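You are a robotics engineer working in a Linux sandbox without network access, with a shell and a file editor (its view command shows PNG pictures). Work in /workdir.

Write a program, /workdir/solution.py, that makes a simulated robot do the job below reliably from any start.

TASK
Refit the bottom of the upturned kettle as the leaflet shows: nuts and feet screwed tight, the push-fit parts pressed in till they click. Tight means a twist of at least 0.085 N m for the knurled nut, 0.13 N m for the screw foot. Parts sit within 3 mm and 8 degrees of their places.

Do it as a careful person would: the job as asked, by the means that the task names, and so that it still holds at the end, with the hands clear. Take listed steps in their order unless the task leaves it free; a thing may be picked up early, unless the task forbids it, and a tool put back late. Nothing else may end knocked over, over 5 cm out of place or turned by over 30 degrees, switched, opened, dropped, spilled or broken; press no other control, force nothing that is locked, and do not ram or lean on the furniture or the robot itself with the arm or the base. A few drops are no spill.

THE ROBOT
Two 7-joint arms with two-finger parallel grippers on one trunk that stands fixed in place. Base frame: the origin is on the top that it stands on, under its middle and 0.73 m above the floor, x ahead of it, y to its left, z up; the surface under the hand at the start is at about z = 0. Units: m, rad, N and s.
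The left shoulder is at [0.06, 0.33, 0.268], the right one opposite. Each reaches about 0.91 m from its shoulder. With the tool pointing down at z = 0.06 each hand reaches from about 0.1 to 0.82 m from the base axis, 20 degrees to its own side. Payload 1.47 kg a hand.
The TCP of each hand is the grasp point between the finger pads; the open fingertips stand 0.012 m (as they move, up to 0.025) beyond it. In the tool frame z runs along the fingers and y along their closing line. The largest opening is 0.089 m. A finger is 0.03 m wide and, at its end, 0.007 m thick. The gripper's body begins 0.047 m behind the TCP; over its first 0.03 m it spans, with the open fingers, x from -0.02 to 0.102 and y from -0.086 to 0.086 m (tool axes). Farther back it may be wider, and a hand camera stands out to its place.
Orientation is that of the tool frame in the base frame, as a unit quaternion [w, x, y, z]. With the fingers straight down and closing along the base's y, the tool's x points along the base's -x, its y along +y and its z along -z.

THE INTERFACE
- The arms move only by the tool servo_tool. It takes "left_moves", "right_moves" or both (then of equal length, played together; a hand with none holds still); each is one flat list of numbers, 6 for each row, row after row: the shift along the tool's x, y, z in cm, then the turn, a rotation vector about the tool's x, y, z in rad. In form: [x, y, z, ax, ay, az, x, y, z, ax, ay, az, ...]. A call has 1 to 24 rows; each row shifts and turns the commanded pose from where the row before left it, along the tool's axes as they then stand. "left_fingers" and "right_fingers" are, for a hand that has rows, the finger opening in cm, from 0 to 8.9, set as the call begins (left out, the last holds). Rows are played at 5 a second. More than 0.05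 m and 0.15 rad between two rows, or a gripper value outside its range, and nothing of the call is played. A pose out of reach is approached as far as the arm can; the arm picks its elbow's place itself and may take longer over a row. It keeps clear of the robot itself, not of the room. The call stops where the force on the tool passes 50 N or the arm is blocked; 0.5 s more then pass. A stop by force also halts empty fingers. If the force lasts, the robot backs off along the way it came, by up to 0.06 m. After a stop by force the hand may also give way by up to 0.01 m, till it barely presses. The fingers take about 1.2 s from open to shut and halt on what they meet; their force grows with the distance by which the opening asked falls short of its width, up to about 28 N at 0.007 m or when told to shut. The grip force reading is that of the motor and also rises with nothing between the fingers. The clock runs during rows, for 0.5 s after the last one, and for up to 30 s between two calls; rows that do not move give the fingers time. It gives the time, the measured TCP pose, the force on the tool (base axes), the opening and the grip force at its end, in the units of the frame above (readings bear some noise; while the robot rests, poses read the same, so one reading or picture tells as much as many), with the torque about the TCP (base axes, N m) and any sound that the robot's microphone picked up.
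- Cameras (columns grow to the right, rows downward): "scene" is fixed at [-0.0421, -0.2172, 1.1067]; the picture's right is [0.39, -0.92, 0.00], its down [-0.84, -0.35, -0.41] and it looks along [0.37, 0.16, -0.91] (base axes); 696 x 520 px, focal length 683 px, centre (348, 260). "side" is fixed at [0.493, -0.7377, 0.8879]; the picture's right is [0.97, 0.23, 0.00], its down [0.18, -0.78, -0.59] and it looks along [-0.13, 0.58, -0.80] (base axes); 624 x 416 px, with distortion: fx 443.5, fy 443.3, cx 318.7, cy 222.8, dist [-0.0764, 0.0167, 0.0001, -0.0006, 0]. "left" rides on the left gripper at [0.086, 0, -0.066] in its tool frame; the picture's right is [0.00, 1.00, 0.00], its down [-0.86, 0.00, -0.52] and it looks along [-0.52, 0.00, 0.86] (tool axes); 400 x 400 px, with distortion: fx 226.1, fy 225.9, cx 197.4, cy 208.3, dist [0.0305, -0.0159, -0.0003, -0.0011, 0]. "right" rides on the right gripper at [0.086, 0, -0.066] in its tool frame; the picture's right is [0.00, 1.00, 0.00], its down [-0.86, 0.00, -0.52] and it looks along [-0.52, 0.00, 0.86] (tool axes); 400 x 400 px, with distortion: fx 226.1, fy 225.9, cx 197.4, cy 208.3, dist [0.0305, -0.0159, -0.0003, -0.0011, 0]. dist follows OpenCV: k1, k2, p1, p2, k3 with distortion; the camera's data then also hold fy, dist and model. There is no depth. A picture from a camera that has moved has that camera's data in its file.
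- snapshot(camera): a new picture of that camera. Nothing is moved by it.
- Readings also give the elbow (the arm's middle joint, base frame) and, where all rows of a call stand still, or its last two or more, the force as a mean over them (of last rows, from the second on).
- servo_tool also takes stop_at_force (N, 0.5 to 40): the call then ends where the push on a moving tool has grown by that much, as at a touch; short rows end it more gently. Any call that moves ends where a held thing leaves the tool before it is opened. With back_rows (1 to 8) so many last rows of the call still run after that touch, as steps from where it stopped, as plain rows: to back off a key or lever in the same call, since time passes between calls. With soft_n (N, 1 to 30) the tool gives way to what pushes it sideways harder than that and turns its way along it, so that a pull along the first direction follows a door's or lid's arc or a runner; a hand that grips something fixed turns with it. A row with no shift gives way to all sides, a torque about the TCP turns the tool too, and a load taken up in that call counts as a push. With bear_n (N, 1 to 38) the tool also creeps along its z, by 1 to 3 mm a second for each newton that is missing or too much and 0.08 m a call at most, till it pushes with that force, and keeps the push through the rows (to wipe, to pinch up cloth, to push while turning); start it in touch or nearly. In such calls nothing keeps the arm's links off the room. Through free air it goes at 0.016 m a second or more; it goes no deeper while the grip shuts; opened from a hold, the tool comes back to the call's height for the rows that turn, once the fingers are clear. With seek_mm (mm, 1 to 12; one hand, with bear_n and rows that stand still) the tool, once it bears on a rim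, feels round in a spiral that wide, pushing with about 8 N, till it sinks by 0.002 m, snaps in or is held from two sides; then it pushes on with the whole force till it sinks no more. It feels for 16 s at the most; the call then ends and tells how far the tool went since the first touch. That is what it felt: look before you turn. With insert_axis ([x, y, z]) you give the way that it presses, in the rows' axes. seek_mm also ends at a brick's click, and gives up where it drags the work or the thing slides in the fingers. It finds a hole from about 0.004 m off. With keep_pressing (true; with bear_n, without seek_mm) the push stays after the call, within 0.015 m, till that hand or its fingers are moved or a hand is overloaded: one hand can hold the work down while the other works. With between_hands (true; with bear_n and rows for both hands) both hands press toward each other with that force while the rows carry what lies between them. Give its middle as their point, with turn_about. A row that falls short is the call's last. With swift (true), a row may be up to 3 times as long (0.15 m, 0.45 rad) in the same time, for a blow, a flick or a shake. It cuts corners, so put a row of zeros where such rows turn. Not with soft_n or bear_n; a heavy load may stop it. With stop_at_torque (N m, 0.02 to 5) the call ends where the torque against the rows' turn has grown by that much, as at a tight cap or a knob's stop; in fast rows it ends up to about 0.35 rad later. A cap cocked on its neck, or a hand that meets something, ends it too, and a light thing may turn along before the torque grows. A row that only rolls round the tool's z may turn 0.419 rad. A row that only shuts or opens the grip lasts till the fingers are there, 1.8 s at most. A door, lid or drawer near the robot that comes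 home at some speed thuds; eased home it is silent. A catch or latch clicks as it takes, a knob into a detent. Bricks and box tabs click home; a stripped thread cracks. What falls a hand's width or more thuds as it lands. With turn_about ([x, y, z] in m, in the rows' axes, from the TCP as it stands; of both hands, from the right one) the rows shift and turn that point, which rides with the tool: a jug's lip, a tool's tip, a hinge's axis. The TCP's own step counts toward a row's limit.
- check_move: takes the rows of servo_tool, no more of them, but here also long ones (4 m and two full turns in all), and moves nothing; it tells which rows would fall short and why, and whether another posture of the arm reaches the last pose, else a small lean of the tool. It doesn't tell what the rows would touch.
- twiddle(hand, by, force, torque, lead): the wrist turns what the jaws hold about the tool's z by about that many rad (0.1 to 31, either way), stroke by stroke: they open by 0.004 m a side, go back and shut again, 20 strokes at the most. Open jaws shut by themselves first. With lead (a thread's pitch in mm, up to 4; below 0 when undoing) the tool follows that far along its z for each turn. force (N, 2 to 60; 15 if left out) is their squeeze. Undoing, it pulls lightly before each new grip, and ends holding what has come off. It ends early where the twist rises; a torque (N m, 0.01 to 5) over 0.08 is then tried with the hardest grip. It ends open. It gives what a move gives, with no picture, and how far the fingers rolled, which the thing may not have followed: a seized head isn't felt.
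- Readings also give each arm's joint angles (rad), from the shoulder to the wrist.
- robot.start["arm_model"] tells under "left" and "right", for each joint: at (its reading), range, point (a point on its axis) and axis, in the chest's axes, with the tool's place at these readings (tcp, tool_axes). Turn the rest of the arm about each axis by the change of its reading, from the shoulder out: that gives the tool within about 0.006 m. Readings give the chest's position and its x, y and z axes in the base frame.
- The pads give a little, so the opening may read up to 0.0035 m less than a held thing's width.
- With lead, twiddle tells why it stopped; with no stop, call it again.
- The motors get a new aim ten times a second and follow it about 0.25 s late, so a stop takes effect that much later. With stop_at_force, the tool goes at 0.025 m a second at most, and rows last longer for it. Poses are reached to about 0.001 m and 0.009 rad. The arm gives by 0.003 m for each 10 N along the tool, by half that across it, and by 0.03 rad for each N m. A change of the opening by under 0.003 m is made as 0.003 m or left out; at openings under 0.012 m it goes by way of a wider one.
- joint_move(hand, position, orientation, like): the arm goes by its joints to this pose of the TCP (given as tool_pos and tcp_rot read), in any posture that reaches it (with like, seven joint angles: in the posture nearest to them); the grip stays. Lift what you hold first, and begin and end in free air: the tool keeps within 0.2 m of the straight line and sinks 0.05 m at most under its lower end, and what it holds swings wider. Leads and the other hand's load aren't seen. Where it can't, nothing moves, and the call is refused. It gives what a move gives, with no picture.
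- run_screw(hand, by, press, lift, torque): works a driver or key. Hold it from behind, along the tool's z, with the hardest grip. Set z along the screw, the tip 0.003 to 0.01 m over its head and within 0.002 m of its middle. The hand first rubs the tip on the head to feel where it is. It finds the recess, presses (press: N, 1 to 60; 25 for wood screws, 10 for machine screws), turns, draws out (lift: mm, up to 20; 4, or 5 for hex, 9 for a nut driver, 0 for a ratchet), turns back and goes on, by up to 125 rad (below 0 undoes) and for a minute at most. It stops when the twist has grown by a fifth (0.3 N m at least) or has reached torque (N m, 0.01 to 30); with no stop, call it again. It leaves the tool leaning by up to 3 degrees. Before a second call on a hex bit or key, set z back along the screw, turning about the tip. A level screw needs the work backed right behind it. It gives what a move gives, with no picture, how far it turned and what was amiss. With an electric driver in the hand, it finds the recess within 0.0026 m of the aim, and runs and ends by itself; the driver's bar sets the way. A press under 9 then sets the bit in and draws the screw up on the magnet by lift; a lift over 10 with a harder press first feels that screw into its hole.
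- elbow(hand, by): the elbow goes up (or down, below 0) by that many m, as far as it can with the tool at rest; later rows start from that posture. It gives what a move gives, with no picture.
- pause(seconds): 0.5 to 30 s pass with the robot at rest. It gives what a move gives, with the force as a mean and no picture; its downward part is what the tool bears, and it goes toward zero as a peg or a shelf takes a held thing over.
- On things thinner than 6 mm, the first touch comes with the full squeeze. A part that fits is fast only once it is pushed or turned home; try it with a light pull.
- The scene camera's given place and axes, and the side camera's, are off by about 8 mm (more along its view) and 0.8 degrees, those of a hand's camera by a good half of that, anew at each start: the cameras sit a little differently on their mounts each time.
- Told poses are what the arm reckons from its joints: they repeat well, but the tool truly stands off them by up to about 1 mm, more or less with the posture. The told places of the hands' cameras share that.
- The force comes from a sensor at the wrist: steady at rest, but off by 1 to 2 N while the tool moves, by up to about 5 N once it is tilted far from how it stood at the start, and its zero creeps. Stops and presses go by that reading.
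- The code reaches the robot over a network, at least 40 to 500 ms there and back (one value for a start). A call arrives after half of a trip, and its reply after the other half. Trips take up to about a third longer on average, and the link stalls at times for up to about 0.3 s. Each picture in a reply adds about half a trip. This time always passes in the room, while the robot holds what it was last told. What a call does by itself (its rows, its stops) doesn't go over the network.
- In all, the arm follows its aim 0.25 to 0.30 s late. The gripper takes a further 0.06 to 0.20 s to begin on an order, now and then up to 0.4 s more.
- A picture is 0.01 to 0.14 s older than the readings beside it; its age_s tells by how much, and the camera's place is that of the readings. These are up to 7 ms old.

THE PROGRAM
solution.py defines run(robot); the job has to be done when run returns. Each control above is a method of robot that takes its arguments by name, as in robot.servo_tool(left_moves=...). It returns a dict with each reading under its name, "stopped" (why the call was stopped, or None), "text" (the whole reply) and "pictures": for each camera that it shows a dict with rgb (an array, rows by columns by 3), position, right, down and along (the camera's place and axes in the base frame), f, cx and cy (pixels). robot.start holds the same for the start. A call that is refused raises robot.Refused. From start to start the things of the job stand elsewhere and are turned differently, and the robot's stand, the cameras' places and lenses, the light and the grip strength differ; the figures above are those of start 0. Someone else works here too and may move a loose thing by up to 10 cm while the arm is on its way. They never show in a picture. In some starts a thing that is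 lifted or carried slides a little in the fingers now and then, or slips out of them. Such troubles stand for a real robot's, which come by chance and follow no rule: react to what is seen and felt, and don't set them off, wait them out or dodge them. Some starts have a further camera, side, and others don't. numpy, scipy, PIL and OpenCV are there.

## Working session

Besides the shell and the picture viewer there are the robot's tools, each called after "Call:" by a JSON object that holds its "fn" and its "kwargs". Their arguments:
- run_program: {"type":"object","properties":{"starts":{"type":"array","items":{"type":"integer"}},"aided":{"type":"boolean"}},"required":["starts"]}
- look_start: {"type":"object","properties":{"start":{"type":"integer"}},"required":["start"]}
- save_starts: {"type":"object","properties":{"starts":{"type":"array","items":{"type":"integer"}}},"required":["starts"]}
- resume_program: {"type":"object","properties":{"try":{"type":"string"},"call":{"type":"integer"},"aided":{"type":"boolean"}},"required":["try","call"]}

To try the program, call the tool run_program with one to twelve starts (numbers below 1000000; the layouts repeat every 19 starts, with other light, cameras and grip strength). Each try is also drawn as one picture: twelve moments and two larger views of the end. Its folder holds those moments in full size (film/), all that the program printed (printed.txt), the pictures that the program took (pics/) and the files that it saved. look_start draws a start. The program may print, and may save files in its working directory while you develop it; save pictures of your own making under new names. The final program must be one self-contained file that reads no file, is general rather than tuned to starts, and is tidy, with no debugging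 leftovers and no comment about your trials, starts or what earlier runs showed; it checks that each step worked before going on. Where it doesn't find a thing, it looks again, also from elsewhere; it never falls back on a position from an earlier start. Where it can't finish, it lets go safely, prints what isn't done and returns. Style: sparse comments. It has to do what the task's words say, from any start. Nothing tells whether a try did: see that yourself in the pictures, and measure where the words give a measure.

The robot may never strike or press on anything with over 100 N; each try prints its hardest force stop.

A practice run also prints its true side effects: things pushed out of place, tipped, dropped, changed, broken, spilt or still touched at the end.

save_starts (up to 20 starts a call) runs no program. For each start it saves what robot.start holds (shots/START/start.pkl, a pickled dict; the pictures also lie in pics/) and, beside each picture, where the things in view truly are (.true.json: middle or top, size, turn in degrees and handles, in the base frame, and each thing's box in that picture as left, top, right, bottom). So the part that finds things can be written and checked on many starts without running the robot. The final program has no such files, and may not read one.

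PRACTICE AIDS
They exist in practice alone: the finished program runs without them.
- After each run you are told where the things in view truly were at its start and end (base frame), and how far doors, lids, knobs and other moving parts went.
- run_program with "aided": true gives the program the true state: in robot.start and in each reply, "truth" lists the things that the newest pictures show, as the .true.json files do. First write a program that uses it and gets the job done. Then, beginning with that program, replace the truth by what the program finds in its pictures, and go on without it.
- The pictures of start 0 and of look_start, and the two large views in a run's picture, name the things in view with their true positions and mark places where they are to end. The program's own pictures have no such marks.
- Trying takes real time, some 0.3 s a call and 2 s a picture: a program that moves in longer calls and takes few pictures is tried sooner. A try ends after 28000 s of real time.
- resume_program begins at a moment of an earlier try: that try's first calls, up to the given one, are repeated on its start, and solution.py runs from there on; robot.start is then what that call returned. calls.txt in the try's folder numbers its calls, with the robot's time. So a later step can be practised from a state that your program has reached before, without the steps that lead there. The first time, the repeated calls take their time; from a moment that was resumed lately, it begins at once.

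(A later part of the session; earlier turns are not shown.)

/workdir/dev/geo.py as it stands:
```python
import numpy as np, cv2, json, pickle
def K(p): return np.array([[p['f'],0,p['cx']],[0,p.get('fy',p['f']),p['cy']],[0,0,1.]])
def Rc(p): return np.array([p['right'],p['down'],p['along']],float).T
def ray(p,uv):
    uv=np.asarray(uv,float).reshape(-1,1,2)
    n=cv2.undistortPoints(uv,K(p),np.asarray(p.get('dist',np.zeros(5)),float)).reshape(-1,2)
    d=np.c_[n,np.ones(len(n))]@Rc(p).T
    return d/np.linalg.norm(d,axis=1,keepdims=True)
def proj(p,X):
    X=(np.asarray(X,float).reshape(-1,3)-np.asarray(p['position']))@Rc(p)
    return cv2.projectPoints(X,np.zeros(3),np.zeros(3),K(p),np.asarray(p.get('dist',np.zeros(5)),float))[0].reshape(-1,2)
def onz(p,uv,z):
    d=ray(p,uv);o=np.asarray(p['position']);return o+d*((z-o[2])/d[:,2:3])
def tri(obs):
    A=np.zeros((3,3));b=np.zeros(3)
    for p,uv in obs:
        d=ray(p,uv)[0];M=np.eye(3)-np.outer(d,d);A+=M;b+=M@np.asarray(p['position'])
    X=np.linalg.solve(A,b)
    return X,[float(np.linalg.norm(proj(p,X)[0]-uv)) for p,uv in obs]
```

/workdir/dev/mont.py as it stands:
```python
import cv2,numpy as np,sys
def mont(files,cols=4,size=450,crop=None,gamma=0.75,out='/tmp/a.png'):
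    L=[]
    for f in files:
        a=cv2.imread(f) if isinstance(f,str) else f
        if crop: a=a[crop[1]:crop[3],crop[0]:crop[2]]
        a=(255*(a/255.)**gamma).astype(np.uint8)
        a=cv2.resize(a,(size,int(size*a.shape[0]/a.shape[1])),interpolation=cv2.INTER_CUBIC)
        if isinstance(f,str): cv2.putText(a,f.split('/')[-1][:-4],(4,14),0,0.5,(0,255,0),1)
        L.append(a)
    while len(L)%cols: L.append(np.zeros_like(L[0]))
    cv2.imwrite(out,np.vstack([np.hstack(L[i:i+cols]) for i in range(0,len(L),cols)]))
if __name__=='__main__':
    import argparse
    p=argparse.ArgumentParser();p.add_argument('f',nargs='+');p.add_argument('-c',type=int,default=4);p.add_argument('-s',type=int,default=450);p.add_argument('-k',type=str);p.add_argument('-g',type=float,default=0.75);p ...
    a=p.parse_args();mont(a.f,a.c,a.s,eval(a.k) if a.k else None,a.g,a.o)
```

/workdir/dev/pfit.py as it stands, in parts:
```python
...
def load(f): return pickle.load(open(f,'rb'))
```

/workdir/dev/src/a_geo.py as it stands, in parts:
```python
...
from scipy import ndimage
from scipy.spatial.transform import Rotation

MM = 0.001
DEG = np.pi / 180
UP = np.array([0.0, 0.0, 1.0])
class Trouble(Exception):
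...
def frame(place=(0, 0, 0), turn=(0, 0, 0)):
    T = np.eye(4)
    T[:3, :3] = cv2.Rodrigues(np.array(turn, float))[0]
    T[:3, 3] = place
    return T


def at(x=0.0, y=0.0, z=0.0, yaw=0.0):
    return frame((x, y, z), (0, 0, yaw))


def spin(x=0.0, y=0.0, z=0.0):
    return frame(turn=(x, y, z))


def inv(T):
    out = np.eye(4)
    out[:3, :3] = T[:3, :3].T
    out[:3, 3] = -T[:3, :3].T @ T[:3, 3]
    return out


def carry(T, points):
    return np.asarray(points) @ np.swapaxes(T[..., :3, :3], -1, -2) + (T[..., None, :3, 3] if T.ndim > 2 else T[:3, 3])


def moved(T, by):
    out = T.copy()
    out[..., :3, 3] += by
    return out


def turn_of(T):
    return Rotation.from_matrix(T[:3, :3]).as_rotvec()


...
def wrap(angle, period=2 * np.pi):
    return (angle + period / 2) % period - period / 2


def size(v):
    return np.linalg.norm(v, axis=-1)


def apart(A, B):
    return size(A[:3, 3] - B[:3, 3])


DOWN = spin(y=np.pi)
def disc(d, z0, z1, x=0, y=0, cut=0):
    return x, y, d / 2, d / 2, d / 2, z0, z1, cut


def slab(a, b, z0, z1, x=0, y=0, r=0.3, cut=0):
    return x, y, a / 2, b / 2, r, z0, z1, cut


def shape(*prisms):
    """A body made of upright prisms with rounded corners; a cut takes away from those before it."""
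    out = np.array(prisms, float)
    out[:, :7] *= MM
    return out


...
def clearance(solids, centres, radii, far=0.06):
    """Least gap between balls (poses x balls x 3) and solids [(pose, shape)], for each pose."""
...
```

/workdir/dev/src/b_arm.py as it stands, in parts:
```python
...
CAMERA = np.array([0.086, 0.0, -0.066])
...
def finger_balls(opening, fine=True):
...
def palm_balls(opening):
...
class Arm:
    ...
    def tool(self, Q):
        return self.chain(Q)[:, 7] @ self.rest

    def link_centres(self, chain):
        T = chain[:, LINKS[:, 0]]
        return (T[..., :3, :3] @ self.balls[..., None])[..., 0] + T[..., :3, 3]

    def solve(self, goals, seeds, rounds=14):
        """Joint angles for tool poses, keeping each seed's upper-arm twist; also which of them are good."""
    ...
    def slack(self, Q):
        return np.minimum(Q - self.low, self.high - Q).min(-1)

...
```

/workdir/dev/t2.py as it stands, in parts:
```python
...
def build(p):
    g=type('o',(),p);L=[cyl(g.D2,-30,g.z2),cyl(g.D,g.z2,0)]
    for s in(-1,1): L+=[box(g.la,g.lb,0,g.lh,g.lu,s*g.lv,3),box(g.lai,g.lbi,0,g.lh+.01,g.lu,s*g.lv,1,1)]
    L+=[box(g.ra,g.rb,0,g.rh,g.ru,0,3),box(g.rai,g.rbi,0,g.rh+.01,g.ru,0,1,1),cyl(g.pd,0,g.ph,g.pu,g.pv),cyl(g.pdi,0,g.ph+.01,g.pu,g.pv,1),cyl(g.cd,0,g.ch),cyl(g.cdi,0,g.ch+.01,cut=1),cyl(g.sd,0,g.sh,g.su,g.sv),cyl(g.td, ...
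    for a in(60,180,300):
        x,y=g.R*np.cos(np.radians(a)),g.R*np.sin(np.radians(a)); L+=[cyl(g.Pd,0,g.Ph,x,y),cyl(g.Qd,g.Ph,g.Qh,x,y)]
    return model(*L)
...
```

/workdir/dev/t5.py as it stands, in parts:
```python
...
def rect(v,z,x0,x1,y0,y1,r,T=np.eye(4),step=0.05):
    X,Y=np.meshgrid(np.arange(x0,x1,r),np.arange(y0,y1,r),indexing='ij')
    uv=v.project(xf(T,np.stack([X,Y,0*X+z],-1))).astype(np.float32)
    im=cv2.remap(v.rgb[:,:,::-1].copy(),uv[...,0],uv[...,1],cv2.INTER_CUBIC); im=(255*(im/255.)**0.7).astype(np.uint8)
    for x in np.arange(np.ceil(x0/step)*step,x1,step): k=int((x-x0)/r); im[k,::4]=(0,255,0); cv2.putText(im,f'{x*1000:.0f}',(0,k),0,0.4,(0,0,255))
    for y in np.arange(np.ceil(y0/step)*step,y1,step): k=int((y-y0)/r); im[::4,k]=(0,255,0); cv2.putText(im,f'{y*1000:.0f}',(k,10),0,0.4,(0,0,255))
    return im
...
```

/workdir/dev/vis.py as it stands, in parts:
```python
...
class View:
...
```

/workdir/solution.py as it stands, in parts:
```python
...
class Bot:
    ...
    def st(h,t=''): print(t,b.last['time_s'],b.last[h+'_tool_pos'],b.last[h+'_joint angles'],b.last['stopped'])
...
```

```bash
cd /workdir/dev/src; cat > c_move.py <<'E'


# ---------------------------------------------------------------- moving

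TABLE = (at(), shape(slab(4000, 4000, -100, 0)))
CAMERA_STAND = [
    (at(), shape(disc(104, 0, 48), disc(70, 0, 80), slab(170, 60, 72, 108, x=-2))),
    (frame((-0.005, 0, 0.09), (0, -17 * DEG, 0)), shape(slab(60, 50, 0, 900)))]
TRAVEL_GAP = 14 * MM


class Body:
    """The two arms, and what they have to keep clear of."""

    def __init__(self, robot):
        self.robot = robot
        self.arms = [Arm(name, robot.start) for name in ("left", "right")]
        self.room = list(CAMERA_STAND)
        self.random = np.random.default_rng(1)
        self.read(robot.start)

    def read(self, reply):
        self.reply = reply
        for arm in self.arms:
            w, x, y, z = reply[arm.name + "_tcp_rot"]
            arm.pose = at(*reply[arm.name + "_tool_pos"])
            arm.pose[:3, :3] = Rotation.from_quat([x, y, z, w]).as_matrix()
            arm.q = np.array(reply[arm.name + "_joint angles"])
            arm.opening = float(np.clip(reply[arm.name + "_gripper_width"], 0, 0.0889))
            arm.force = np.array(reply[arm.name + "_ft_force"])
            arm.torque = np.array(reply[arm.name + "_torque"])

    def call(self, control, **arguments):
        self.read(getattr(self.robot, control)(**arguments))
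        return self.reply

    def other(self, arm):
        return self.arms[arm is self.arms[0]]

    def solids(self, without=None):
        return self.room

    def gaps(self, arm, Q, opening=None):
        """Clearance of the links and of the hand with its load, for each posture."""
        opening = arm.opening if opening is None else opening
        chain = arm.chain(Q)
        links = arm.link_centres(chain)
        balls = np.vstack([finger_balls(opening, fine=False), palm_balls(opening), arm.load])
        hand = carry(chain[:, 7] @ arm.rest, balls[:, :3])
        solids = self.solids() + [TABLE]
        link_gap = clearance(solids, links[:, 5:], arm.radii[5:])
        hand_gap = clearance(solids, hand, balls[:, 3])

        other = self.other(arm)
        theirs = np.vstack([other.link_centres(other.chain(other.q[None]))[0], carry(other.pose, [(0.02, 0, -0.09), (0, 0, -0.03)])])
        their_radii = np.r_[other.radii, 0.1, 0.09]
        mine = np.concatenate([links, hand], 1)
        radii = np.r_[arm.radii, balls[:, 3]]
        across = size(mine[:, 5:, None] - theirs) - radii[5:, None] - their_radii
        own = size(mine[:, 18:, None] - mine[:, None, :8]) - radii[18:, None] - radii[:8]
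        wrist = size(hand[:, :, None] - links[:, None, 14:20]) - balls[:, 3, None] - arm.radii[14:20]
        link_gap = np.minimum(link_gap, np.minimum(across.min((1, 2)) - 0.02, own.min((1, 2)) + 0.005))
        return np.minimum(link_gap, wrist.min((1, 2)) + 0.02), hand_gap

    def postures(self, arm, goals, opening=None, follow=None):
        """For each tool pose the best posture and its cost; follow holds poses to go on to from there."""
        seeds = [arm.seeds(T) for T in goals]
        owner = np.repeat(np.arange(len(goals)), [len(s) for s in seeds])
        Q, good = arm.solve(np.array(goals)[owner], np.vstack(seeds))
        Q, owner = Q[good], owner[good]
        best, costs = np.zeros((len(goals), 7)), np.full(len(goals), np.inf)
        if not len(Q):
            return best, costs
        cost = self.strain(arm, Q, opening)
        for poses in follow or []:
            onward, good = arm.solve(np.array(poses)[owner], Q, 5)
            good &= np.abs(onward - Q).max(1) < 0.7
            cost = np.where(good, np.maximum(cost, self.strain(arm, onward, opening)), np.inf)
        cost = cost + 0.12 * size((Q - arm.q) * (1, 1, 1, 1, 1, 1, 0.5))
        for i in np.argsort(-cost):
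            best[owner[i]], costs[owner[i]] = Q[i], cost[i]
        return best, costs

    def strain(self, arm, Q, opening):
        gap = self.gaps(arm, Q, opening)[0]
        cost = (0.15 * Q[:, 2] ** 2 + 0.12 * Q[:, 4] ** 2 + 60 * np.maximum(0.05 - gap, 0)
                + 8 * np.maximum(0.35 - arm.slack(Q), 0) + 3 * np.maximum(0.8 - Q[:, 3], 0)
                + 4 * np.maximum(0.35 - np.abs(Q[:, 5]), 0))
        return np.where(gap > 0.016, cost, np.inf)

    def route(self, arm, goal):
        """Postures to pass on the way to a goal posture: the shortest way through a small road map."""
        ends = np.array([arm.q, goal])
        poses, seeds = [], []
        for q, T in zip(ends, arm.tool(ends)):
            for rise in (0.04, 0.1, 0.18, 0.27):
                poses.append(moved(T, UP * rise))
                seeds.append(q)
        for share in np.linspace(0, 1, 36):
            q = arm.q + (goal - arm.q) * share + self.random.normal(0, 0.25, 7)
            bearing, reach = -arm.side * self.random.uniform(-0.2, 1.3), self.random.uniform(0.28, 0.5)
            place = arm.base + (reach * np.cos(bearing), reach * np.sin(bearing), self.random.uniform(0.28, 0.42))
            poses.append(at(*place) @ DOWN)
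            seeds.append((-arm.side * bearing - q[2], -0.3, q[2], 2.2, 0, 1.2, 0))
        Q, good = arm.solve(np.array(poses), seeds)
        Q[8:, 6] = np.linspace(arm.q[6], goal[6], 36)
        Q = Q[good]
        nodes = np.vstack([ends, Q[np.minimum(*self.gaps(arm, Q)) > TRAVEL_GAP]])
        length = np.abs(nodes[:, None] - nodes).max(-1) + 0.3 * size(nodes[:, None] - nodes) + 0.7
        checked = set()
        while True:
            total, before = csgraph.dijkstra(length, indices=0, return_predecessors=True)
            if not np.isfinite(total[1]):
                raise Trouble("no free way for the %s arm" % arm.name)
            way = [1]
            while way[0]:
                way.insert(0, before[way[0]])
            for leg in zip(way, way[1:]):
                if leg not in checked and not self.passable(arm, *nodes[list(leg)]):
                    length[leg] = np.inf
                    break
                checked.add(leg)
            else:
                return nodes[way[1:]]

    def passable(self, arm, q0, q1):
        share = np.linspace(0, 1, int(np.abs((q1 - q0) * (1, 1, 1, 1, 0.6, 0.6, 0.3)).max() / 0.035) + 4)[:, None]
        Q = q0 + (q1 - q0) * share
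        path = arm.tool(Q)[:, :3, 3]
        if size(path - path[0] - (path[-1] - path[0]) * share).max() > 0.15 or path[:, 2].min() < min(path[[0, -1], 2]) - 0.035:
            return False
        gap = np.minimum(*self.gaps(arm, Q))
        from_ends = np.minimum(gap[0] + 0.15 * size(path - path[0]), gap[-1] + 0.15 * size(path - path[-1]))
        return bool((gap > np.minimum(TRAVEL_GAP + 0.006, from_ends - 0.003)).all())

    def travel(self, arm, goal, posture=None):
        if posture is None:
            (posture,), (cost,) = self.postures(arm, [goal])
            if not np.isfinite(cost):
                raise Trouble("out of reach of the %s arm" % arm.name)
        for attempt in range(4):
            try:
                way = self.route(arm, posture)
                for q, T in zip(way, [*arm.tool(way)[:-1], goal]):
                    x, y, z, w = Rotation.from_matrix(T[:3, :3]).as_quat().tolist()
                    reply = self.call("joint_move", hand=arm.name, position=T[:3, 3].tolist(), orientation=[w, x, y, z], like=q.tolist())
                    if reply["stopped"]:
                        raise Trouble(reply["stopped"])
                    if np.abs(arm.q - q).max() > 0.15:
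                        break
                if apart(arm.pose, goal) < 0.005:
                    return
            except self.robot.Refused as refusal:
                print("refused:", refusal)
        raise Trouble("the %s arm did not get there" % arm.name)

    def slide(self, arm, goal, opening=None, step=0.02, turn=0.12, rest=0, **options):
        """A straight move of the tool from where it is."""
        change = inv(arm.pose) @ goal
        twist = turn_of(change)
        count = int(np.clip(np.ceil(max(size(change[:3, 3]) / step, size(twist) / turn)), 1, 24 - rest))
        rows = [np.r_[100 * change[:3, 3] / count @ spin(*twist * i / count)[:3, :3], twist / count] for i in range(count)]
        return self.play(arm, rows + [np.zeros(6)] * rest, opening, **options)

    def play(self, arm, rows, opening=None, **options):
        options[arm.name + "_moves"] = np.ravel(rows).astype(float).tolist()
        if opening is not None:
            options[arm.name + "_fingers"] = float(np.clip(100 * opening, 0, 8.9))
        return self.call("servo_tool", **options)

    def fingers(self, arm, opening):
        return self.play(arm, np.zeros(6), opening)

    def settle(self, arm, goal):
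        for _ in range(3):
            if apart(arm.pose, goal) < 0.45 * MM and size(turn_of(inv(arm.pose) @ goal)) < 0.012:
                break
            self.slide(arm, goal, rest=1)

    def park(self, arm):
        spots = [at(x, arm.side * y, z, yaw) @ DOWN for x, y, z in ((0.3, 0.42, 0.4), (0.32, 0.34, 0.4), (0.33, 0.27, 0.42))
                 for yaw in np.arange(8) * np.pi / 4]
        if arm.pose[2, 3] > 0.39 and min(apart(arm.pose, T) for T in spots) < 0.005:
            return
        Q, cost = self.postures(arm, spots)
        cost += [4 * (0.42 - abs(T[1, 3])) + 100 * max(0.04 - gap, 0) for T, gap in zip(spots, self.gaps(arm, Q)[1])]
        self.travel(arm, spots[cost.argmin()], Q[cost.argmin()])
E
sed -i 's/^from scipy.spatial.transform import Rotation/from scipy.sparse import csgraph\nfrom scipy.spatial.transform import Rotation/' a_geo.py
cd ..; cat > build.sh <<'E'
#!/bin/bash
# build.sh [extra files...] : concatenates the sources into solution.py
cd /workdir/dev
cat "$@" > /workdir/solution.py
python3 -m py_compile /workdir/solution.py && rm -rf /workdir/__pycache__; wc -l /workdir/solution.py
E
chmod +x build.sh
python3 - <<'E'
import json
for t in json.load(open('/workdir/shots/0/pics/000_right.true.json'))['things']+json.load(open('/workdir/shots/0/pics/000_left.true.json'))['things']: print(t['name'],t['centre'],t['yaw'])
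E
grep -n "vent" -r /workdir/shots/0/pics/*.true.json | cut -c1-80; cat > t7.py <<'E'
from pfit import *
import geo
par,pose,cal=load('k1.pkl')
from t5 import rect
v=View(load('../runs/005_start0/ket0.pkl'),cal)
a=rect(v,0.005,0.15,0.45,-0.15,0.25,0.0005,step=0.02)
v=View(load('../runs/006_start0/pole0.pkl'),cal)
b=rect(v,0.005,0.1,0.4,-0.15,0.25,0.0005,step=0.02)
cv2.imwrite('/tmp/a.png',np.hstack([a,b]))
E
python3 t7.py
```

```text
thermal cut-out [0.341, 0.034, 0.007] 96.0
kettle control [0.505, 0.136, 0.015] -36.0
ceramic spacer [0.23, 0.23, 0.007] 144.0
ceramic spacer [0.296, -0.007, 0.007] 106.0
steam pipe [0.4, 0.036, 0.013] -5.0
coupler seal [0.18, -0.408, 0.006] -16.0
bottom cover [0.434, -0.388, 0.022] 106.0
knurled nut [0.601, -0.087, 0.006] -82.0
knurled nut [0.229, 0.173, 0.006] 2.0
red link [0.459, 0.261, 0.006] 6.0
blue link [0.329, 0.298, 0.006] 57.0
pilot light [0.111, -0.103, 0.006] 177.0
switch arm [0.394, 0.155, 0.005] -126.0
switch paddle [0.14, 0.134, 0.006] 155.0
screw foot [0.442, 0.061, 0.007] 136.0
screw foot [0.546, -0.153, 0.007] -35.0
thermal cut-out [0.341, 0.034, 0.007] 96.0
kettle control [0.505, 0.136, 0.015] -36.0
ceramic spacer [0.23, 0.23, 0.007] 144.0
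ceramic spacer [0.296, -0.007, 0.007] 106.0
steam pipe [0.4, 0.036, 0.013] -5.0
coupler seal [0.18, -0.408, 0.006] -16.0
bottom cover [0.434, -0.388, 0.022] 106.0
knurled nut [0.601, -0.087, 0.006] -82.0
knurled nut [0.229, 0.173, 0.006] 2.0
red link [0.459, 0.261, 0.006] 6.0
blue link [0.329, 0.298, 0.006] 57.0
pilot light [0.111, -0.103, 0.006] 177.0
switch arm [0.394, 0.155, 0.005] -126.0
switch paddle [0.14, 0.134, 0.006] 155.0
screw foot [0.442, 0.061, 0.007] 136.0
screw foot [0.546, -0.153, 0.007] -35.0
```

View /tmp/a.png

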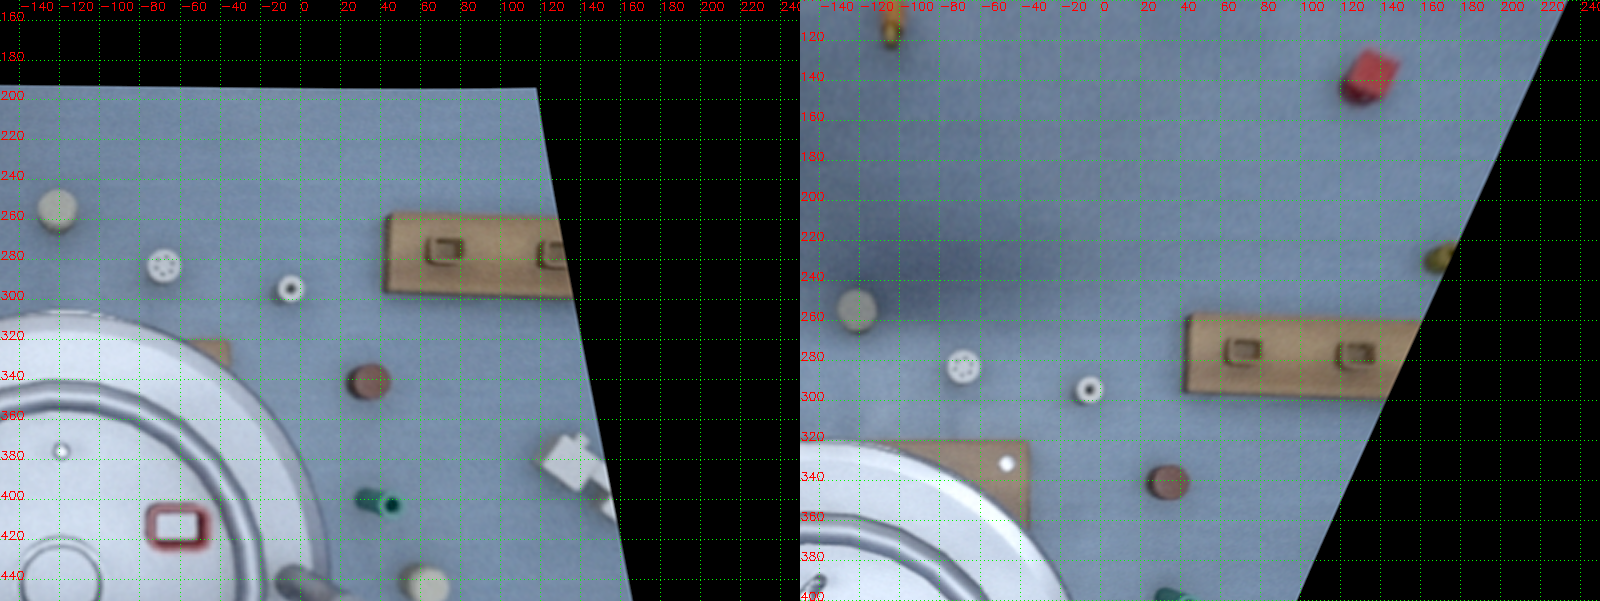

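```bash
cd /workdir/dev; cat > x_common.py <<'E'

import pickle, time
KET = at(0.40485, -0.12038, 0.1547, -np.pi / 2)
def room0(b, cover=True):
    b.room += [(at(0, 0.505 + 0.5), shape(slab(4000, 1000, 0, 2000))), (at(0.785 + 0.5), shape(slab(1000, 4000, 0, 2000)))]
    L = at(0.5755, 0.167, 0, 0.035)
    b.room += [(L @ spin(y=29 * DEG), shape(slab(60, 430, 0, 305, x=28))), (L, shape(slab(130, 430, 0, 120, x=130)))]
    posts = [disc(10, 0, 44, 61 * np.cos(a), 61 * np.sin(a)) for a in np.radians([60, 180, 300])]
    b.ket = [(KET, shape(disc(144, -155, 0), slab(60, 24, -140, 2, x=85), slab(210, 175, -155, -143, x=17), slab(45, 70, -155, -75, x=95), *posts))]
    b.room += b.ket
    b.room += [(at(0.279, 0.127), shape(slab(42, 168, 0, 14)))]
    if cover: b.room += [(at(0.434, -0.388), shape(disc(148, 0, 45)))]
def shot(b, arm, name, wait=True, cam=None):
    if wait: b.call('pause', seconds=0.5)
    cam = cam or arm.name
    p = b.robot.snapshot(camera=cam)['pictures'][cam]
    d = dict(p); d['state'] = {k: v for k, v in b.reply.items() if k not in ('pictures', 'text')}
    pickle.dump(d, open(name + '.pkl', 'wb')); cv2.imwrite(name + '.png', p['rgb'][:, :, ::-1])
    return p
def eye_pose(target, dist, yaw, pitch):
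    """camera looks at target from dist; pitch 0 = straight down, 31 deg = tool vertical"""
    T = at(*target, yaw) @ spin(y=31.2 * DEG - pitch) @ DOWN
    axis = T[:3, :3] @ np.array([-0.5176, 0, 0.8556])
    return moved(T, -axis * dist - T[:3, :3] @ CAMERA)
def log(b, arm, tag=''):
    r = b.reply
    print(tag, r['time_s'], arm.name[0], (arm.pose[:3, 3] * 1000).round(1), 'w', round(r[arm.name + '_gripper_width'] * 1000, 1), 'g', r[arm.name + '_gripper_force'], 'F', arm.force, 'M', arm.torque, '|', r['stopped'], '|', {k: v for k, v in r.items() if not k.startswith(('left_', 'right_', 'chest', 'time', 'text', 'pictures', 'stopped', 'truth'))})
E
cat > x1.py <<'E'

def run(robot):
    b = Body(robot); room0(b); L, R = b.arms
    b.room += [(at(0.505, 0.136), shape(disc(24, 0, 29))), (at(0.4, 0.036), shape(disc(12, 0, 26)))]
    def views(arm, name, c, dist, pitches, n):
        k = 0
        for pitch in pitches:
            yaws = np.arange(24) * 15 * DEG
            G = [eye_pose(c, dist, y, pitch * DEG) for y in yaws]
            Q, cost = b.postures(arm, G)
            cost[b.gaps(arm, Q)[1] < 0.016] = np.inf
            cost = np.where(cost < 3, cost, np.inf); got = []
            for i in range(n):
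                if not np.isfinite(cost).any(): break
                far = np.array([min([abs(wrap(y - g)) for g in got] + [9]) for y in yaws])
                j = np.argmin(cost - 3 * np.minimum(far, 2)); got.append(yaws[j])
                t = time.time()
                try: b.travel(arm, G[j], Q[j])
                except Trouble as e: print(name, 'trouble', e); continue
                print(name, k, b.reply['time_s'], round(time.time() - t, 1), np.round(arm.q - Q[j], 2), np.round(arm.q, 2))
                shot(b, arm, f'{name}{k}'); k += 1
    b.park(R)
    views(L, 'lket', KET[:3, 3], 0.19, [12], 5)
    views(L, 'lwall', (0.3, 0.33, 0), 0.42, [15], 2)
    b.park(L)
    views(R, 'hold', (0.279, 0.127, 0.01), 0.15, [30], 4)
    views(R, 'holdr', (0.279, 0.182, 0.01), 0.125, [20, 50], 2)
    views(R, 'arm', (0.394, 0.155, 0.005), 0.15, [25, 50], 3)
    views(R, 'ctrl', (0.505, 0.136, 0.01), 0.17, [25, 50], 2)
    views(R, 'pad', (0.14, 0.134, 0.005), 0.145, [30, 55], 3)
    views(R, 'vent', (0.2845, -0.068, 0.005), 0.15, [30, 55], 2)
    views(R, 'cut', (0.341, 0.034, 0.005), 0.15, [30, 55], 2)
    views(R, 'seal', (0.18, -0.408, 0.005), 0.17, [30, 50], 2)
    views(R, 'cover', (0.434, -0.388, 0.03), 0.2, [20, 55], 4)
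    views(R, 'hand', (0.405, -0.2, 0.15), 0.17, [25, 65], 3)
    b.park(R)
    views(L, 'red', (0.459, 0.261, 0.005), 0.145, [30, 50], 3)
    views(L, 'nut', (0.229, 0.2, 0.005), 0.15, [30, 50], 2)
E
./build.sh src/a_geo.py src/b_arm.py src/c_move.py x_common.py x1.py
cat > fake.py <<'E'
"""Kinematic stand-in for the robot: checks the planning without the simulator."""
import pickle,numpy as np,sys,time
from scipy.spatial.transform import Rotation
class Fake:
    class Refused(Exception): pass
    def __init__(s,S,start):
        s.S=S;s.start=pickle.load(open(f'/workdir/shots/{start}/start.pkl','rb'));s.st=dict(s.start);s.arms={h:S['Arm'](h,s.start) for h in('left','right')};s.n=0
    def put(s,h,q):
        T=s.arms[h].tool(np.array([q]))[0];x,y,z,w=Rotation.from_matrix(T[:3,:3]).as_quat()
        s.st.update({h+'_joint angles':list(q),h+'_tool_pos':list(T[:3,3]),h+'_tcp_rot':[w,x,y,z]});s.st['time_s']+=2;s.n+=1;return dict(s.st)
    def joint_move(s,hand,position,orientation,like): return s.put(hand,like)
    def pause(s,seconds): return dict(s.st)
    def snapshot(s,camera): return s.start
    def servo_tool(s,**k):
        for h in('left','right'):
            if h+'_moves' in k:
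                a=s.arms[h];q=np.array([s.st[h+'_joint angles']]);T=a.tool(q)[0]
                for r in np.reshape(k[h+'_moves'],(-1,6)): T=T@s.S['frame'](r[:3]/100,r[3:]);q=a.solve(T[None],q)[0]
                s.put(h,q[0])
                if h+'_fingers' in k: s.st[h+'_gripper_width']=k[h+'_fingers']/100
        return dict(s.st)
if __name__=='__main__':
    import os;os.makedirs('/tmp/fake',exist_ok=True);os.chdir('/tmp/fake')
    S={};exec(open('/workdir/solution.py').read(),S);f=Fake(S,0);t=time.time();S['run'](f);print(f.n,'moves',time.time()-t)
E
python3 fake.py | cut -c1-150
```

```text
492 /workdir/solution.py
lket 0 4.0 0.0 [0. 0. 0. 0. 0. 0. 0.] [ 0.76  0.22  0.    1.75  0.36  1.12 -1.48]
lket 1 6.0 0.0 [0. 0. 0. 0. 0. 0. 0.] [ 1.05  0.15  0.    1.86 -0.35  0.99  1.22]
lket 2 8.0 0.0 [0. 0. 0. 0. 0. 0. 0.] [ 1.16  0.82 -0.4   0.8   0.14  1.87  2.68]
lket 3 10.0 0.0 [0. 0. 0. 0. 0. 0. 0.] [ 0.9   0.02  0.    2.06  0.07  0.72 -0.2 ]
lket 4 12.0 0.0 [0. 0. 0. 0. 0. 0. 0.] [ 0.79  0.6   0.    1.13  0.24  1.65 -2.36]
lwall 0 14.0 0.0 [0. 0. 0. 0. 0. 0. 0.] [-0.06 -0.91  0.    2.55  0.22  1.31 -0.88]
lwall 1 16.0 0.0 [0. 0. 0. 0. 0. 0. 0.] [ 0.09 -0.78  0.    2.42 -0.23  1.67  2.18]
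hold 0 22.0 0.0 [0. 0. 0. 0. 0. 0. 0.] [ 1.1   0.37  0.    2.04  0.02  0.75 -2.32]
hold 1 24.0 0.0 [0. 0. 0. 0. 0. 0. 0.] [ 1.12  0.31  0.    2.15  0.01  0.67 -0.19]
hold 2 26.0 0.0 [0. 0. 0. 0. 0. 0. 0.] [ 1.15  0.35  0.    2.06 -0.03  0.73  1.96]
hold 3 28.0 0.0 [0. 0. 0. 0. 0. 0. 0.] [ 1.1   0.33  0.    2.1   0.03  0.7  -1.28]
holdr 0 30.0 0.0 [0. 0. 0. 0. 0. 0. 0.] [ 1.11  0.41  0.    2.12  0.28  0.48 -0.97]
holdr 1 34.0 0.0 [0. 0. 0. 0. 0. 0. 0.] [ 1.28  0.57  0.    1.8  -0.26  0.83  1.98]
holdr 2 38.0 0.1 [0. 0. 0. 0. 0. 0. 0.] [1.07 0.56 0.   1.79 0.41 0.91 1.06]
holdr 3 42.0 0.0 [0. 0. 0. 0. 0. 0. 0.] [ 1.18  0.43  0.    2.09 -0.52  0.41 -2.02]
arm 0 44.0 0.0 [0. 0. 0. 0. 0. 0. 0.] [ 0.92  0.54  0.    1.8   0.14  0.77 -1.28]
arm 1 46.0 0.0 [0. 0. 0. 0. 0. 0. 0.] [ 1.01  0.53  0.    1.82 -0.14  0.74  1.11]
arm 2 48.0 0.0 [0. 0. 0. 0. 0. 0. 0.] [ 0.46  0.85  0.7   1.46 -0.53  1.15 -2.67]
arm 3 50.0 0.0 [0. 0. 0. 0. 0. 0. 0.] [ 1.05  0.49  0.    1.92 -0.5   0.62 -1.69]
arm 4 52.0 0.0 [0. 0. 0. 0. 0. 0. 0.] [0.94 0.92 0.   1.1  0.05 1.45 0.14]
arm 5 56.0 0.0 [0. 0. 0. 0. 0. 0. 0.] [-0.07  0.94  1.1   1.84 -0.72  0.79  2.33]
ctrl 0 60.0 0.0 [0. 0. 0. 0. 0. 0. 0.] [ 0.6   0.75  0.35  1.42 -0.4   1.02  1.6 ]
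ctrl 1 62.0 0.0 [0. 0. 0. 0. 0. 0. 0.] [ 0.51  0.69  0.35  1.53 -0.19  0.88 -0.68]
ctrl 2 64.0 0.0 [0. 0. 0. 0. 0. 0. 0.] [ 0.9   0.56  0.    1.76 -0.43  0.65 -1.92]
ctrl 3 68.0 0.0 [0. 0. 0. 0. 0. 0. 0.] [0.42 0.81 0.35 1.35 0.09 1.05 1.41]
pad 0 70.0 0.0 [0. 0. 0. 0. 0. 0. 0.] [ 1.03  0.25  0.35  2.28 -0.12  0.61 -0.63]
pad 1 72.0 0.0 [0. 0. 0. 0. 0. 0. 0.] [ 1.03  0.31  0.35  2.19 -0.14  0.68 -2.19]
pad 2 74.0 0.0 [0. 0. 0. 0. 0. 0. 0.] [ 1.07  0.25  0.35  2.29 -0.17  0.61  0.76]
pad 3 76.0 0.0 [0. 0. 0. 0. 0. 0. 0.] [0.91 0.45 0.35 1.98 0.23 0.98 0.83]
pad 4 80.0 0.0 [0. 0. 0. 0. 0. 0. 0.] [ 1.49  0.19  0.    2.41 -0.87  0.45 -1.4 ]
pad 5 84.0 0.0 [0. 0. 0. 0. 0. 0. 0.] [1.36 0.17 0.   2.46 0.95 0.34 1.53]
vent 0 88.0 0.0 [0. 0. 0. 0. 0. 0. 0.] [ 1.06  0.13  0.    2.39 -0.35  0.96 -0.52]
vent trouble no free way for the right arm
cut 0 90.0 0.0 [0. 0. 0. 0. 0. 0. 0.] [ 0.9   0.19  0.    2.33  0.01  0.6  -0.42]
cut 1 94.0 0.0 [0. 0. 0. 0. 0. 0. 0.] [ 1.32  0.28 -0.4   2.22  0.16  0.69  2.64]
cut 2 98.0 0.0 [0. 0. 0. 0. 0. 0. 0.] [0.84 0.53 0.   1.77 0.13 1.23 0.25]
cut 3 102.0 0.0 [0. 0. 0. 0. 0. 0. 0.] [ 1.49  0.28 -0.4   2.26 -0.49  0.71 -1.13]
seal 0 106.0 0.0 [0. 0. 0. 0. 0. 0. 0.] [ 0.23 -0.76 -0.9   2.93 -0.58  1.2   0.45]
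seal 1 108.0 0.0 [0. 0. 0. 0. 0. 0. 0.] [ 0.61 -1.   -0.9   3.02 -0.85  1.41 -0.02]
cover 0 110.0 0.0 [0. 0. 0. 0. 0. 0. 0.] [ 0.23 -0.32 -0.4   2.69 -0.27  0.57  0.31]
cover 1 112.0 0.0 [0. 0. 0. 0. 0. 0. 0.] [ 0.33 -0.08 -0.4   2.38 -0.22  0.97  2.42]
cover 2 114.0 0.0 [0. 0. 0. 0. 0. 0. 0.] [ 0.16 -0.11 -0.4   2.42  0.16  0.92 -2.18]
cover 3 116.0 0.0 [0. 0. 0. 0. 0. 0. 0.] [ 0.33 -0.23 -0.4   2.56 -0.4   0.76  1.54]
cover 4 118.0 0.0 [0. 0. 0. 0. 0. 0. 0.] [-0.07 -0.33 -0.4   2.76  0.48  0.6   1.51]
cover 5 120.0 0.0 [0. 0. 0. 0. 0. 0. 0.] [ 0.09  0.21  0.    2.1  -0.28  1.18 -0.54]
cover 6 122.0 0.0 [0. 0. 0. 0. 0. 0. 0.] [-0.33  0.28  0.    1.99  0.19  1.25  0.36]
cover 7 124.0 0.0 [0. 0. 0. 0. 0. 0. 0.] [ 0.95 -0.66 -0.9   2.82 -1.2   0.89 -1.38]
hand 0 126.0 0.0 [0. 0. 0. 0. 0. 0. 0.] [ 0.75 -0.46 -0.4   2.47 -0.13  1.02 -0.6 ]
hand 1 128.0 0.0 [0. 0. 0. 0. 0. 0. 0.] [ 0.44 -0.35  0.    2.39 -0.12  1.09  1.54]
hand 2 130.0 0.0 [0. 0. 0. 0. 0. 0. 0.] [ 1.34 -0.4  -0.9   2.26 -0.27  1.25 -2.55]
hand 3 134.0 0.0 [0. 0. 0. 0. 0. 0. 0.] [ 0.81 -0.23  0.    2.38 -0.6   1.24 -1.01]
hand 4 138.0 0.0 [0. 0. 0. 0. 0. 0. 0.] [ 0.45  0.18 -0.4   1.89  0.37  1.61  0.47]
hand trouble no free way for the right arm
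red 0 142.0 0.0 [0. 0. 0. 0. 0. 0. 0.] [ 0.2   0.12  0.    2.44 -0.03  0.6   2.32]
red 1 144.0 0.0 [0. 0. 0. 0. 0. 0. 0.] [ 0.18  0.04  0.    2.54 -0.01  0.53  0.18]
red 2 146.0 0.0 [0. 0. 0. 0. 0. 0. 0.] [ 0.14  0.1   0.    2.46  0.04  0.59 -1.99]
red 3 148.0 0.0 [0. 0. 0. 0. 0. 0. 0.] [ 0.31  0.2   0.    2.3  -0.37  0.85 -0.73]
red 4 150.0 0.0 [0. 0. 0. 0. 0. 0. 0.] [0.05 0.23 0.   2.25 0.31 0.91 0.61]
red 5 152.0 0.0 [0. 0. 0. 0. 0. 0. 0.] [ 0.22 -0.01  0.    2.72  0.68  0.15  2.18]
nut 0 154.0 0.0 [0. 0. 0. 0. 0. 0. 0.] [ 0.41 -0.6   0.35  3.07  0.31  0.69  2.82]
nut 1 156.0 0.0 [0. 0. 0. 0. 0. 0. 0.] [ 0.36 -0.63  0.35  3.08  0.34  0.7  -2.5 ]
nut 2 158.0 0.0 [0. 0. 0. 0. 0. 0. 0.] [ 0.69 -0.26  0.    2.8  -0.04  0.92 -0.07]
nut trouble no free way for the left arm
79 moves 4.012032985687256
```

Call:
{"fn": "run_program", "kwargs": {"starts": [0]}}

```text
start 0: the program ran to its end; ended at 289 s after 199 calls; force stops 0; side effects: none; picture: runs/007_start0/film.png
truly, at the start (base frame, m): thermal cut-out middle [0.341, 0.034, 0.007], turned 96.0 degrees; kettle control middle [0.505, 0.136, 0.015], turned -36.0 degrees; ceramic spacer middle [0.23, 0.23, 0.007], turned 144.0 degrees; ceramic spacer middle [0.296, -0.007, 0.007], turned 106.0 degrees; steam pipe middle [0.4, 0.036, 0.013], turned -5.0 degrees; coupler seal middle [0.18, -0.408, 0.006], turned -16.0 degrees; bottom cover middle [0.434, -0.388, 0.022], turned 106.0 degrees; knurled nut middle [0.601, -0.087, 0.006], turned -82.0 degrees; knurled nut middle [0.229, 0.173, 0.006], turned 2.0 degrees; red link middle [0.459, 0.261, 0.006], turned 6.0 degrees; blue link middle [0.329, 0.298, 0.006], turned 57.0 degrees; pilot light middle [0.111, -0.103, 0.006], turned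 177.0 degrees; switch arm middle [0.394, 0.155, 0.005], turned -126.0 degrees; switch paddle middle [0.14, 0.134, 0.006], turned 155.0 degrees; screw foot middle [0.442, 0.061, 0.007], turned 136.0 degrees; screw foot middle [0.546, -0.153, 0.007], turned -35.0 degrees
truly, at the end (base frame, m): thermal cut-out middle [0.341, 0.034, 0.007], turned 96.0 degrees; kettle control middle [0.505, 0.136, 0.015], turned -36.0 degrees; ceramic spacer middle [0.23, 0.23, 0.007], turned 144.0 degrees; ceramic spacer middle [0.296, -0.007, 0.007], turned 106.0 degrees; steam pipe middle [0.4, 0.036, 0.013], turned -5.0 degrees; coupler seal middle [0.143, -0.482, 0.006], turned -21.0 degrees; bottom cover middle [0.434, -0.388, 0.022], turned 106.0 degrees; knurled nut middle [0.601, -0.087, 0.006], turned -82.0 degrees; knurled nut middle [0.229, 0.173, 0.006], turned 2.0 degrees; red link middle [0.459, 0.261, 0.006], turned 6.0 degrees; blue link middle [0.329, 0.298, 0.006], turned 57.0 degrees; pilot light middle [0.111, -0.103, 0.006], turned 177.0 degrees; switch arm middle [0.394, 0.155, 0.005], turned -126.0 degrees; switch paddle middle [0.14, 0.134, 0.006], turned 155.0 degrees; screw foot middle [0.442, 0.061, 0.007], turned 136.0 degrees; screw foot middle [0.546, -0.153, 0.007], turned -35.0 degrees
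[ 0.25 -0.78 -0.92  2.93 -0.6   1.21  0.48]
seal 1 183.2 1.0 [-0.04  0.04  0.05  0.01  0.03 -0.04 -0.03] [ 0.57 -0.96 -0.85  3.02 -0.82  1.37 -0.05]
cover 0 186.3 1.0 [-0.  0.  0. -0.  0.  0. -0.] [ 0.21 -0.32 -0.4   2.69 -0.16  0.56 -0.05]
cover 1 190.9 1.6 [-0.11  0.01  0.1  -0.    0.02 -0.   -0.01] [ 0.24 -0.11 -0.3   2.42 -0.25  0.92  2.21]
cover 2 198.2 3.0 [ 0.01  0.   -0.01 -0.   -0.    0.    0.01] [ 0.18 -0.07 -0.4   2.38  0.13  0.97 -2.4 ]
cover 3 204.4 2.5 [-0.04  0.    0.05  0.    0.02 -0.   -0.02] [ 0.27 -0.26 -0.35  2.61 -0.39  0.7   1.25]
cover 4 208.8 1.6 [ 0.  0. -0. -0.  0.  0. -0.] [ 0.15  0.13 -0.    2.22 -0.36  1.09 -0.69]
cover 5 213.5 1.7 [-0.   -0.    0.   -0.   -0.    0.    0.01] [-0.07 -0.33 -0.4   2.76  0.48  0.61  1.51]
cover 6 216.9 1.1 [-0.  0.  0. -0. -0.  0.  0.] [-0.33  0.29  0.    1.98  0.19  1.26  0.37]
cover 7 221.0 1.5 [-0.04  0.03  0.04  0.    0.03 -0.03 -0.02] [ 0.91 -0.62 -0.86  2.82 -1.17  0.86 -1.4 ]
hand 0 224.6 1.2 [-0.01  0.    0.01 -0.    0.01  0.   -0.01] [ 0.72 -0.44 -0.39  2.44 -0.08  1.04 -0.91]
hand 1 229.3 1.7 [-0.03 -0.    0.02  0.    0.02 -0.   -0.02] [ 0.41 -0.38  0.02  2.43 -0.1   1.06  1.26]
hand 2 235.7 2.7 [-0.05  0.01  0.04  0.01  0.02 -0.01 -0.02] [ 1.29 -0.38 -0.86  2.26 -0.25  1.24 -2.56]
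hand 3 240.5 1.9 [-0.01  0.    0.01 -0.   -0.   -0.    0.  ] [ 0.8  -0.23  0.01  2.38 -0.6   1.24 -1.01]
hand 4 245.2 1.9 [-0.01  0.    0.01 -0.   -0.    0.    0.  ] [ 0.44  0.18 -0.39  1.89  0.37  1.61  0.48]
hand trouble no free way for the right arm
red 0 251.5 1.2 [-0.05  0.    0.05 -0.   -0.01  0.01  0.  ] [ 0.14  0.12  0.05  2.44 -0.04  0.61  2.32]
red 1 256.0 1.7 [-0.15  0.    0.15 -0.   -0.02  0.    0.02] [ 0.02  0.05  0.15  2.54 -0.03  0.54  0.2 ]
red 2 260.6 1.7 [-0.09 -0.    0.09 -0.   -0.03  0.    0.02] [ 0.05  0.1   0.09  2.46  0.01  0.59 -1.97]
red 3 264.2 1.2 [-0.03  0.    0.03 -0.   -0.01  0.    0.01] [ 0.28  0.2   0.03  2.3  -0.37  0.86 -0.72]
red 4 268.0 1.2 [ 0.01  0.   -0.01 -0.    0.    0.    0.  ] [ 0.06  0.23 -0.01  2.25  0.31  0.91  0.61]
red 5 271.9 1.3 [ 0.01  0.   -0.01 -0.   -0.    0.    0.  ] [ 0.23 -0.01 -0.01  2.72  0.68  0.15  2.18]
nut 0 274.7 0.9 [-0.02 -0.01  0.03  0.    0.03  0.   -0.02] [ 0.39 -0.61  0.38  3.07  0.34  0.7   2.8 ]
nut 1 282.8 3.9 [ 0.02  0.   -0.02  0.   -0.02 -0.01  0.02] [ 0.38 -0.63  0.33  3.09  0.32  0.7  -2.48]
nut 2 287.7 2.2 [ 0.    0.   -0.   -0.   -0.   -0.   -0.01] [ 0.69 -0.26 -0.    2.8  -0.04  0.92 -0.07]
nut trouble no free way for the left arm
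```

```bash
cd /workdir/runs/007_start0; python3 ../../dev/mont.py holdr{0,1,2,3}.png arm{0,3,4}.png ctrl{0,2,3}.png pad{0,3,4,5}.png vent0.png cut{0,2}.png red{0,3,4,5}.png nut{0,1,2}.png -c 6 -s 320 -k "(130,140,270,280)"; python3 ../../dev/mont.py cover{0,4,5,6,7}.png hand{0,1,3,4}.png lket0.png lwall{0,1}.png -c 4 -s 480 -o /tmp/b.png -g 0.65
```

```text
(no output)
```

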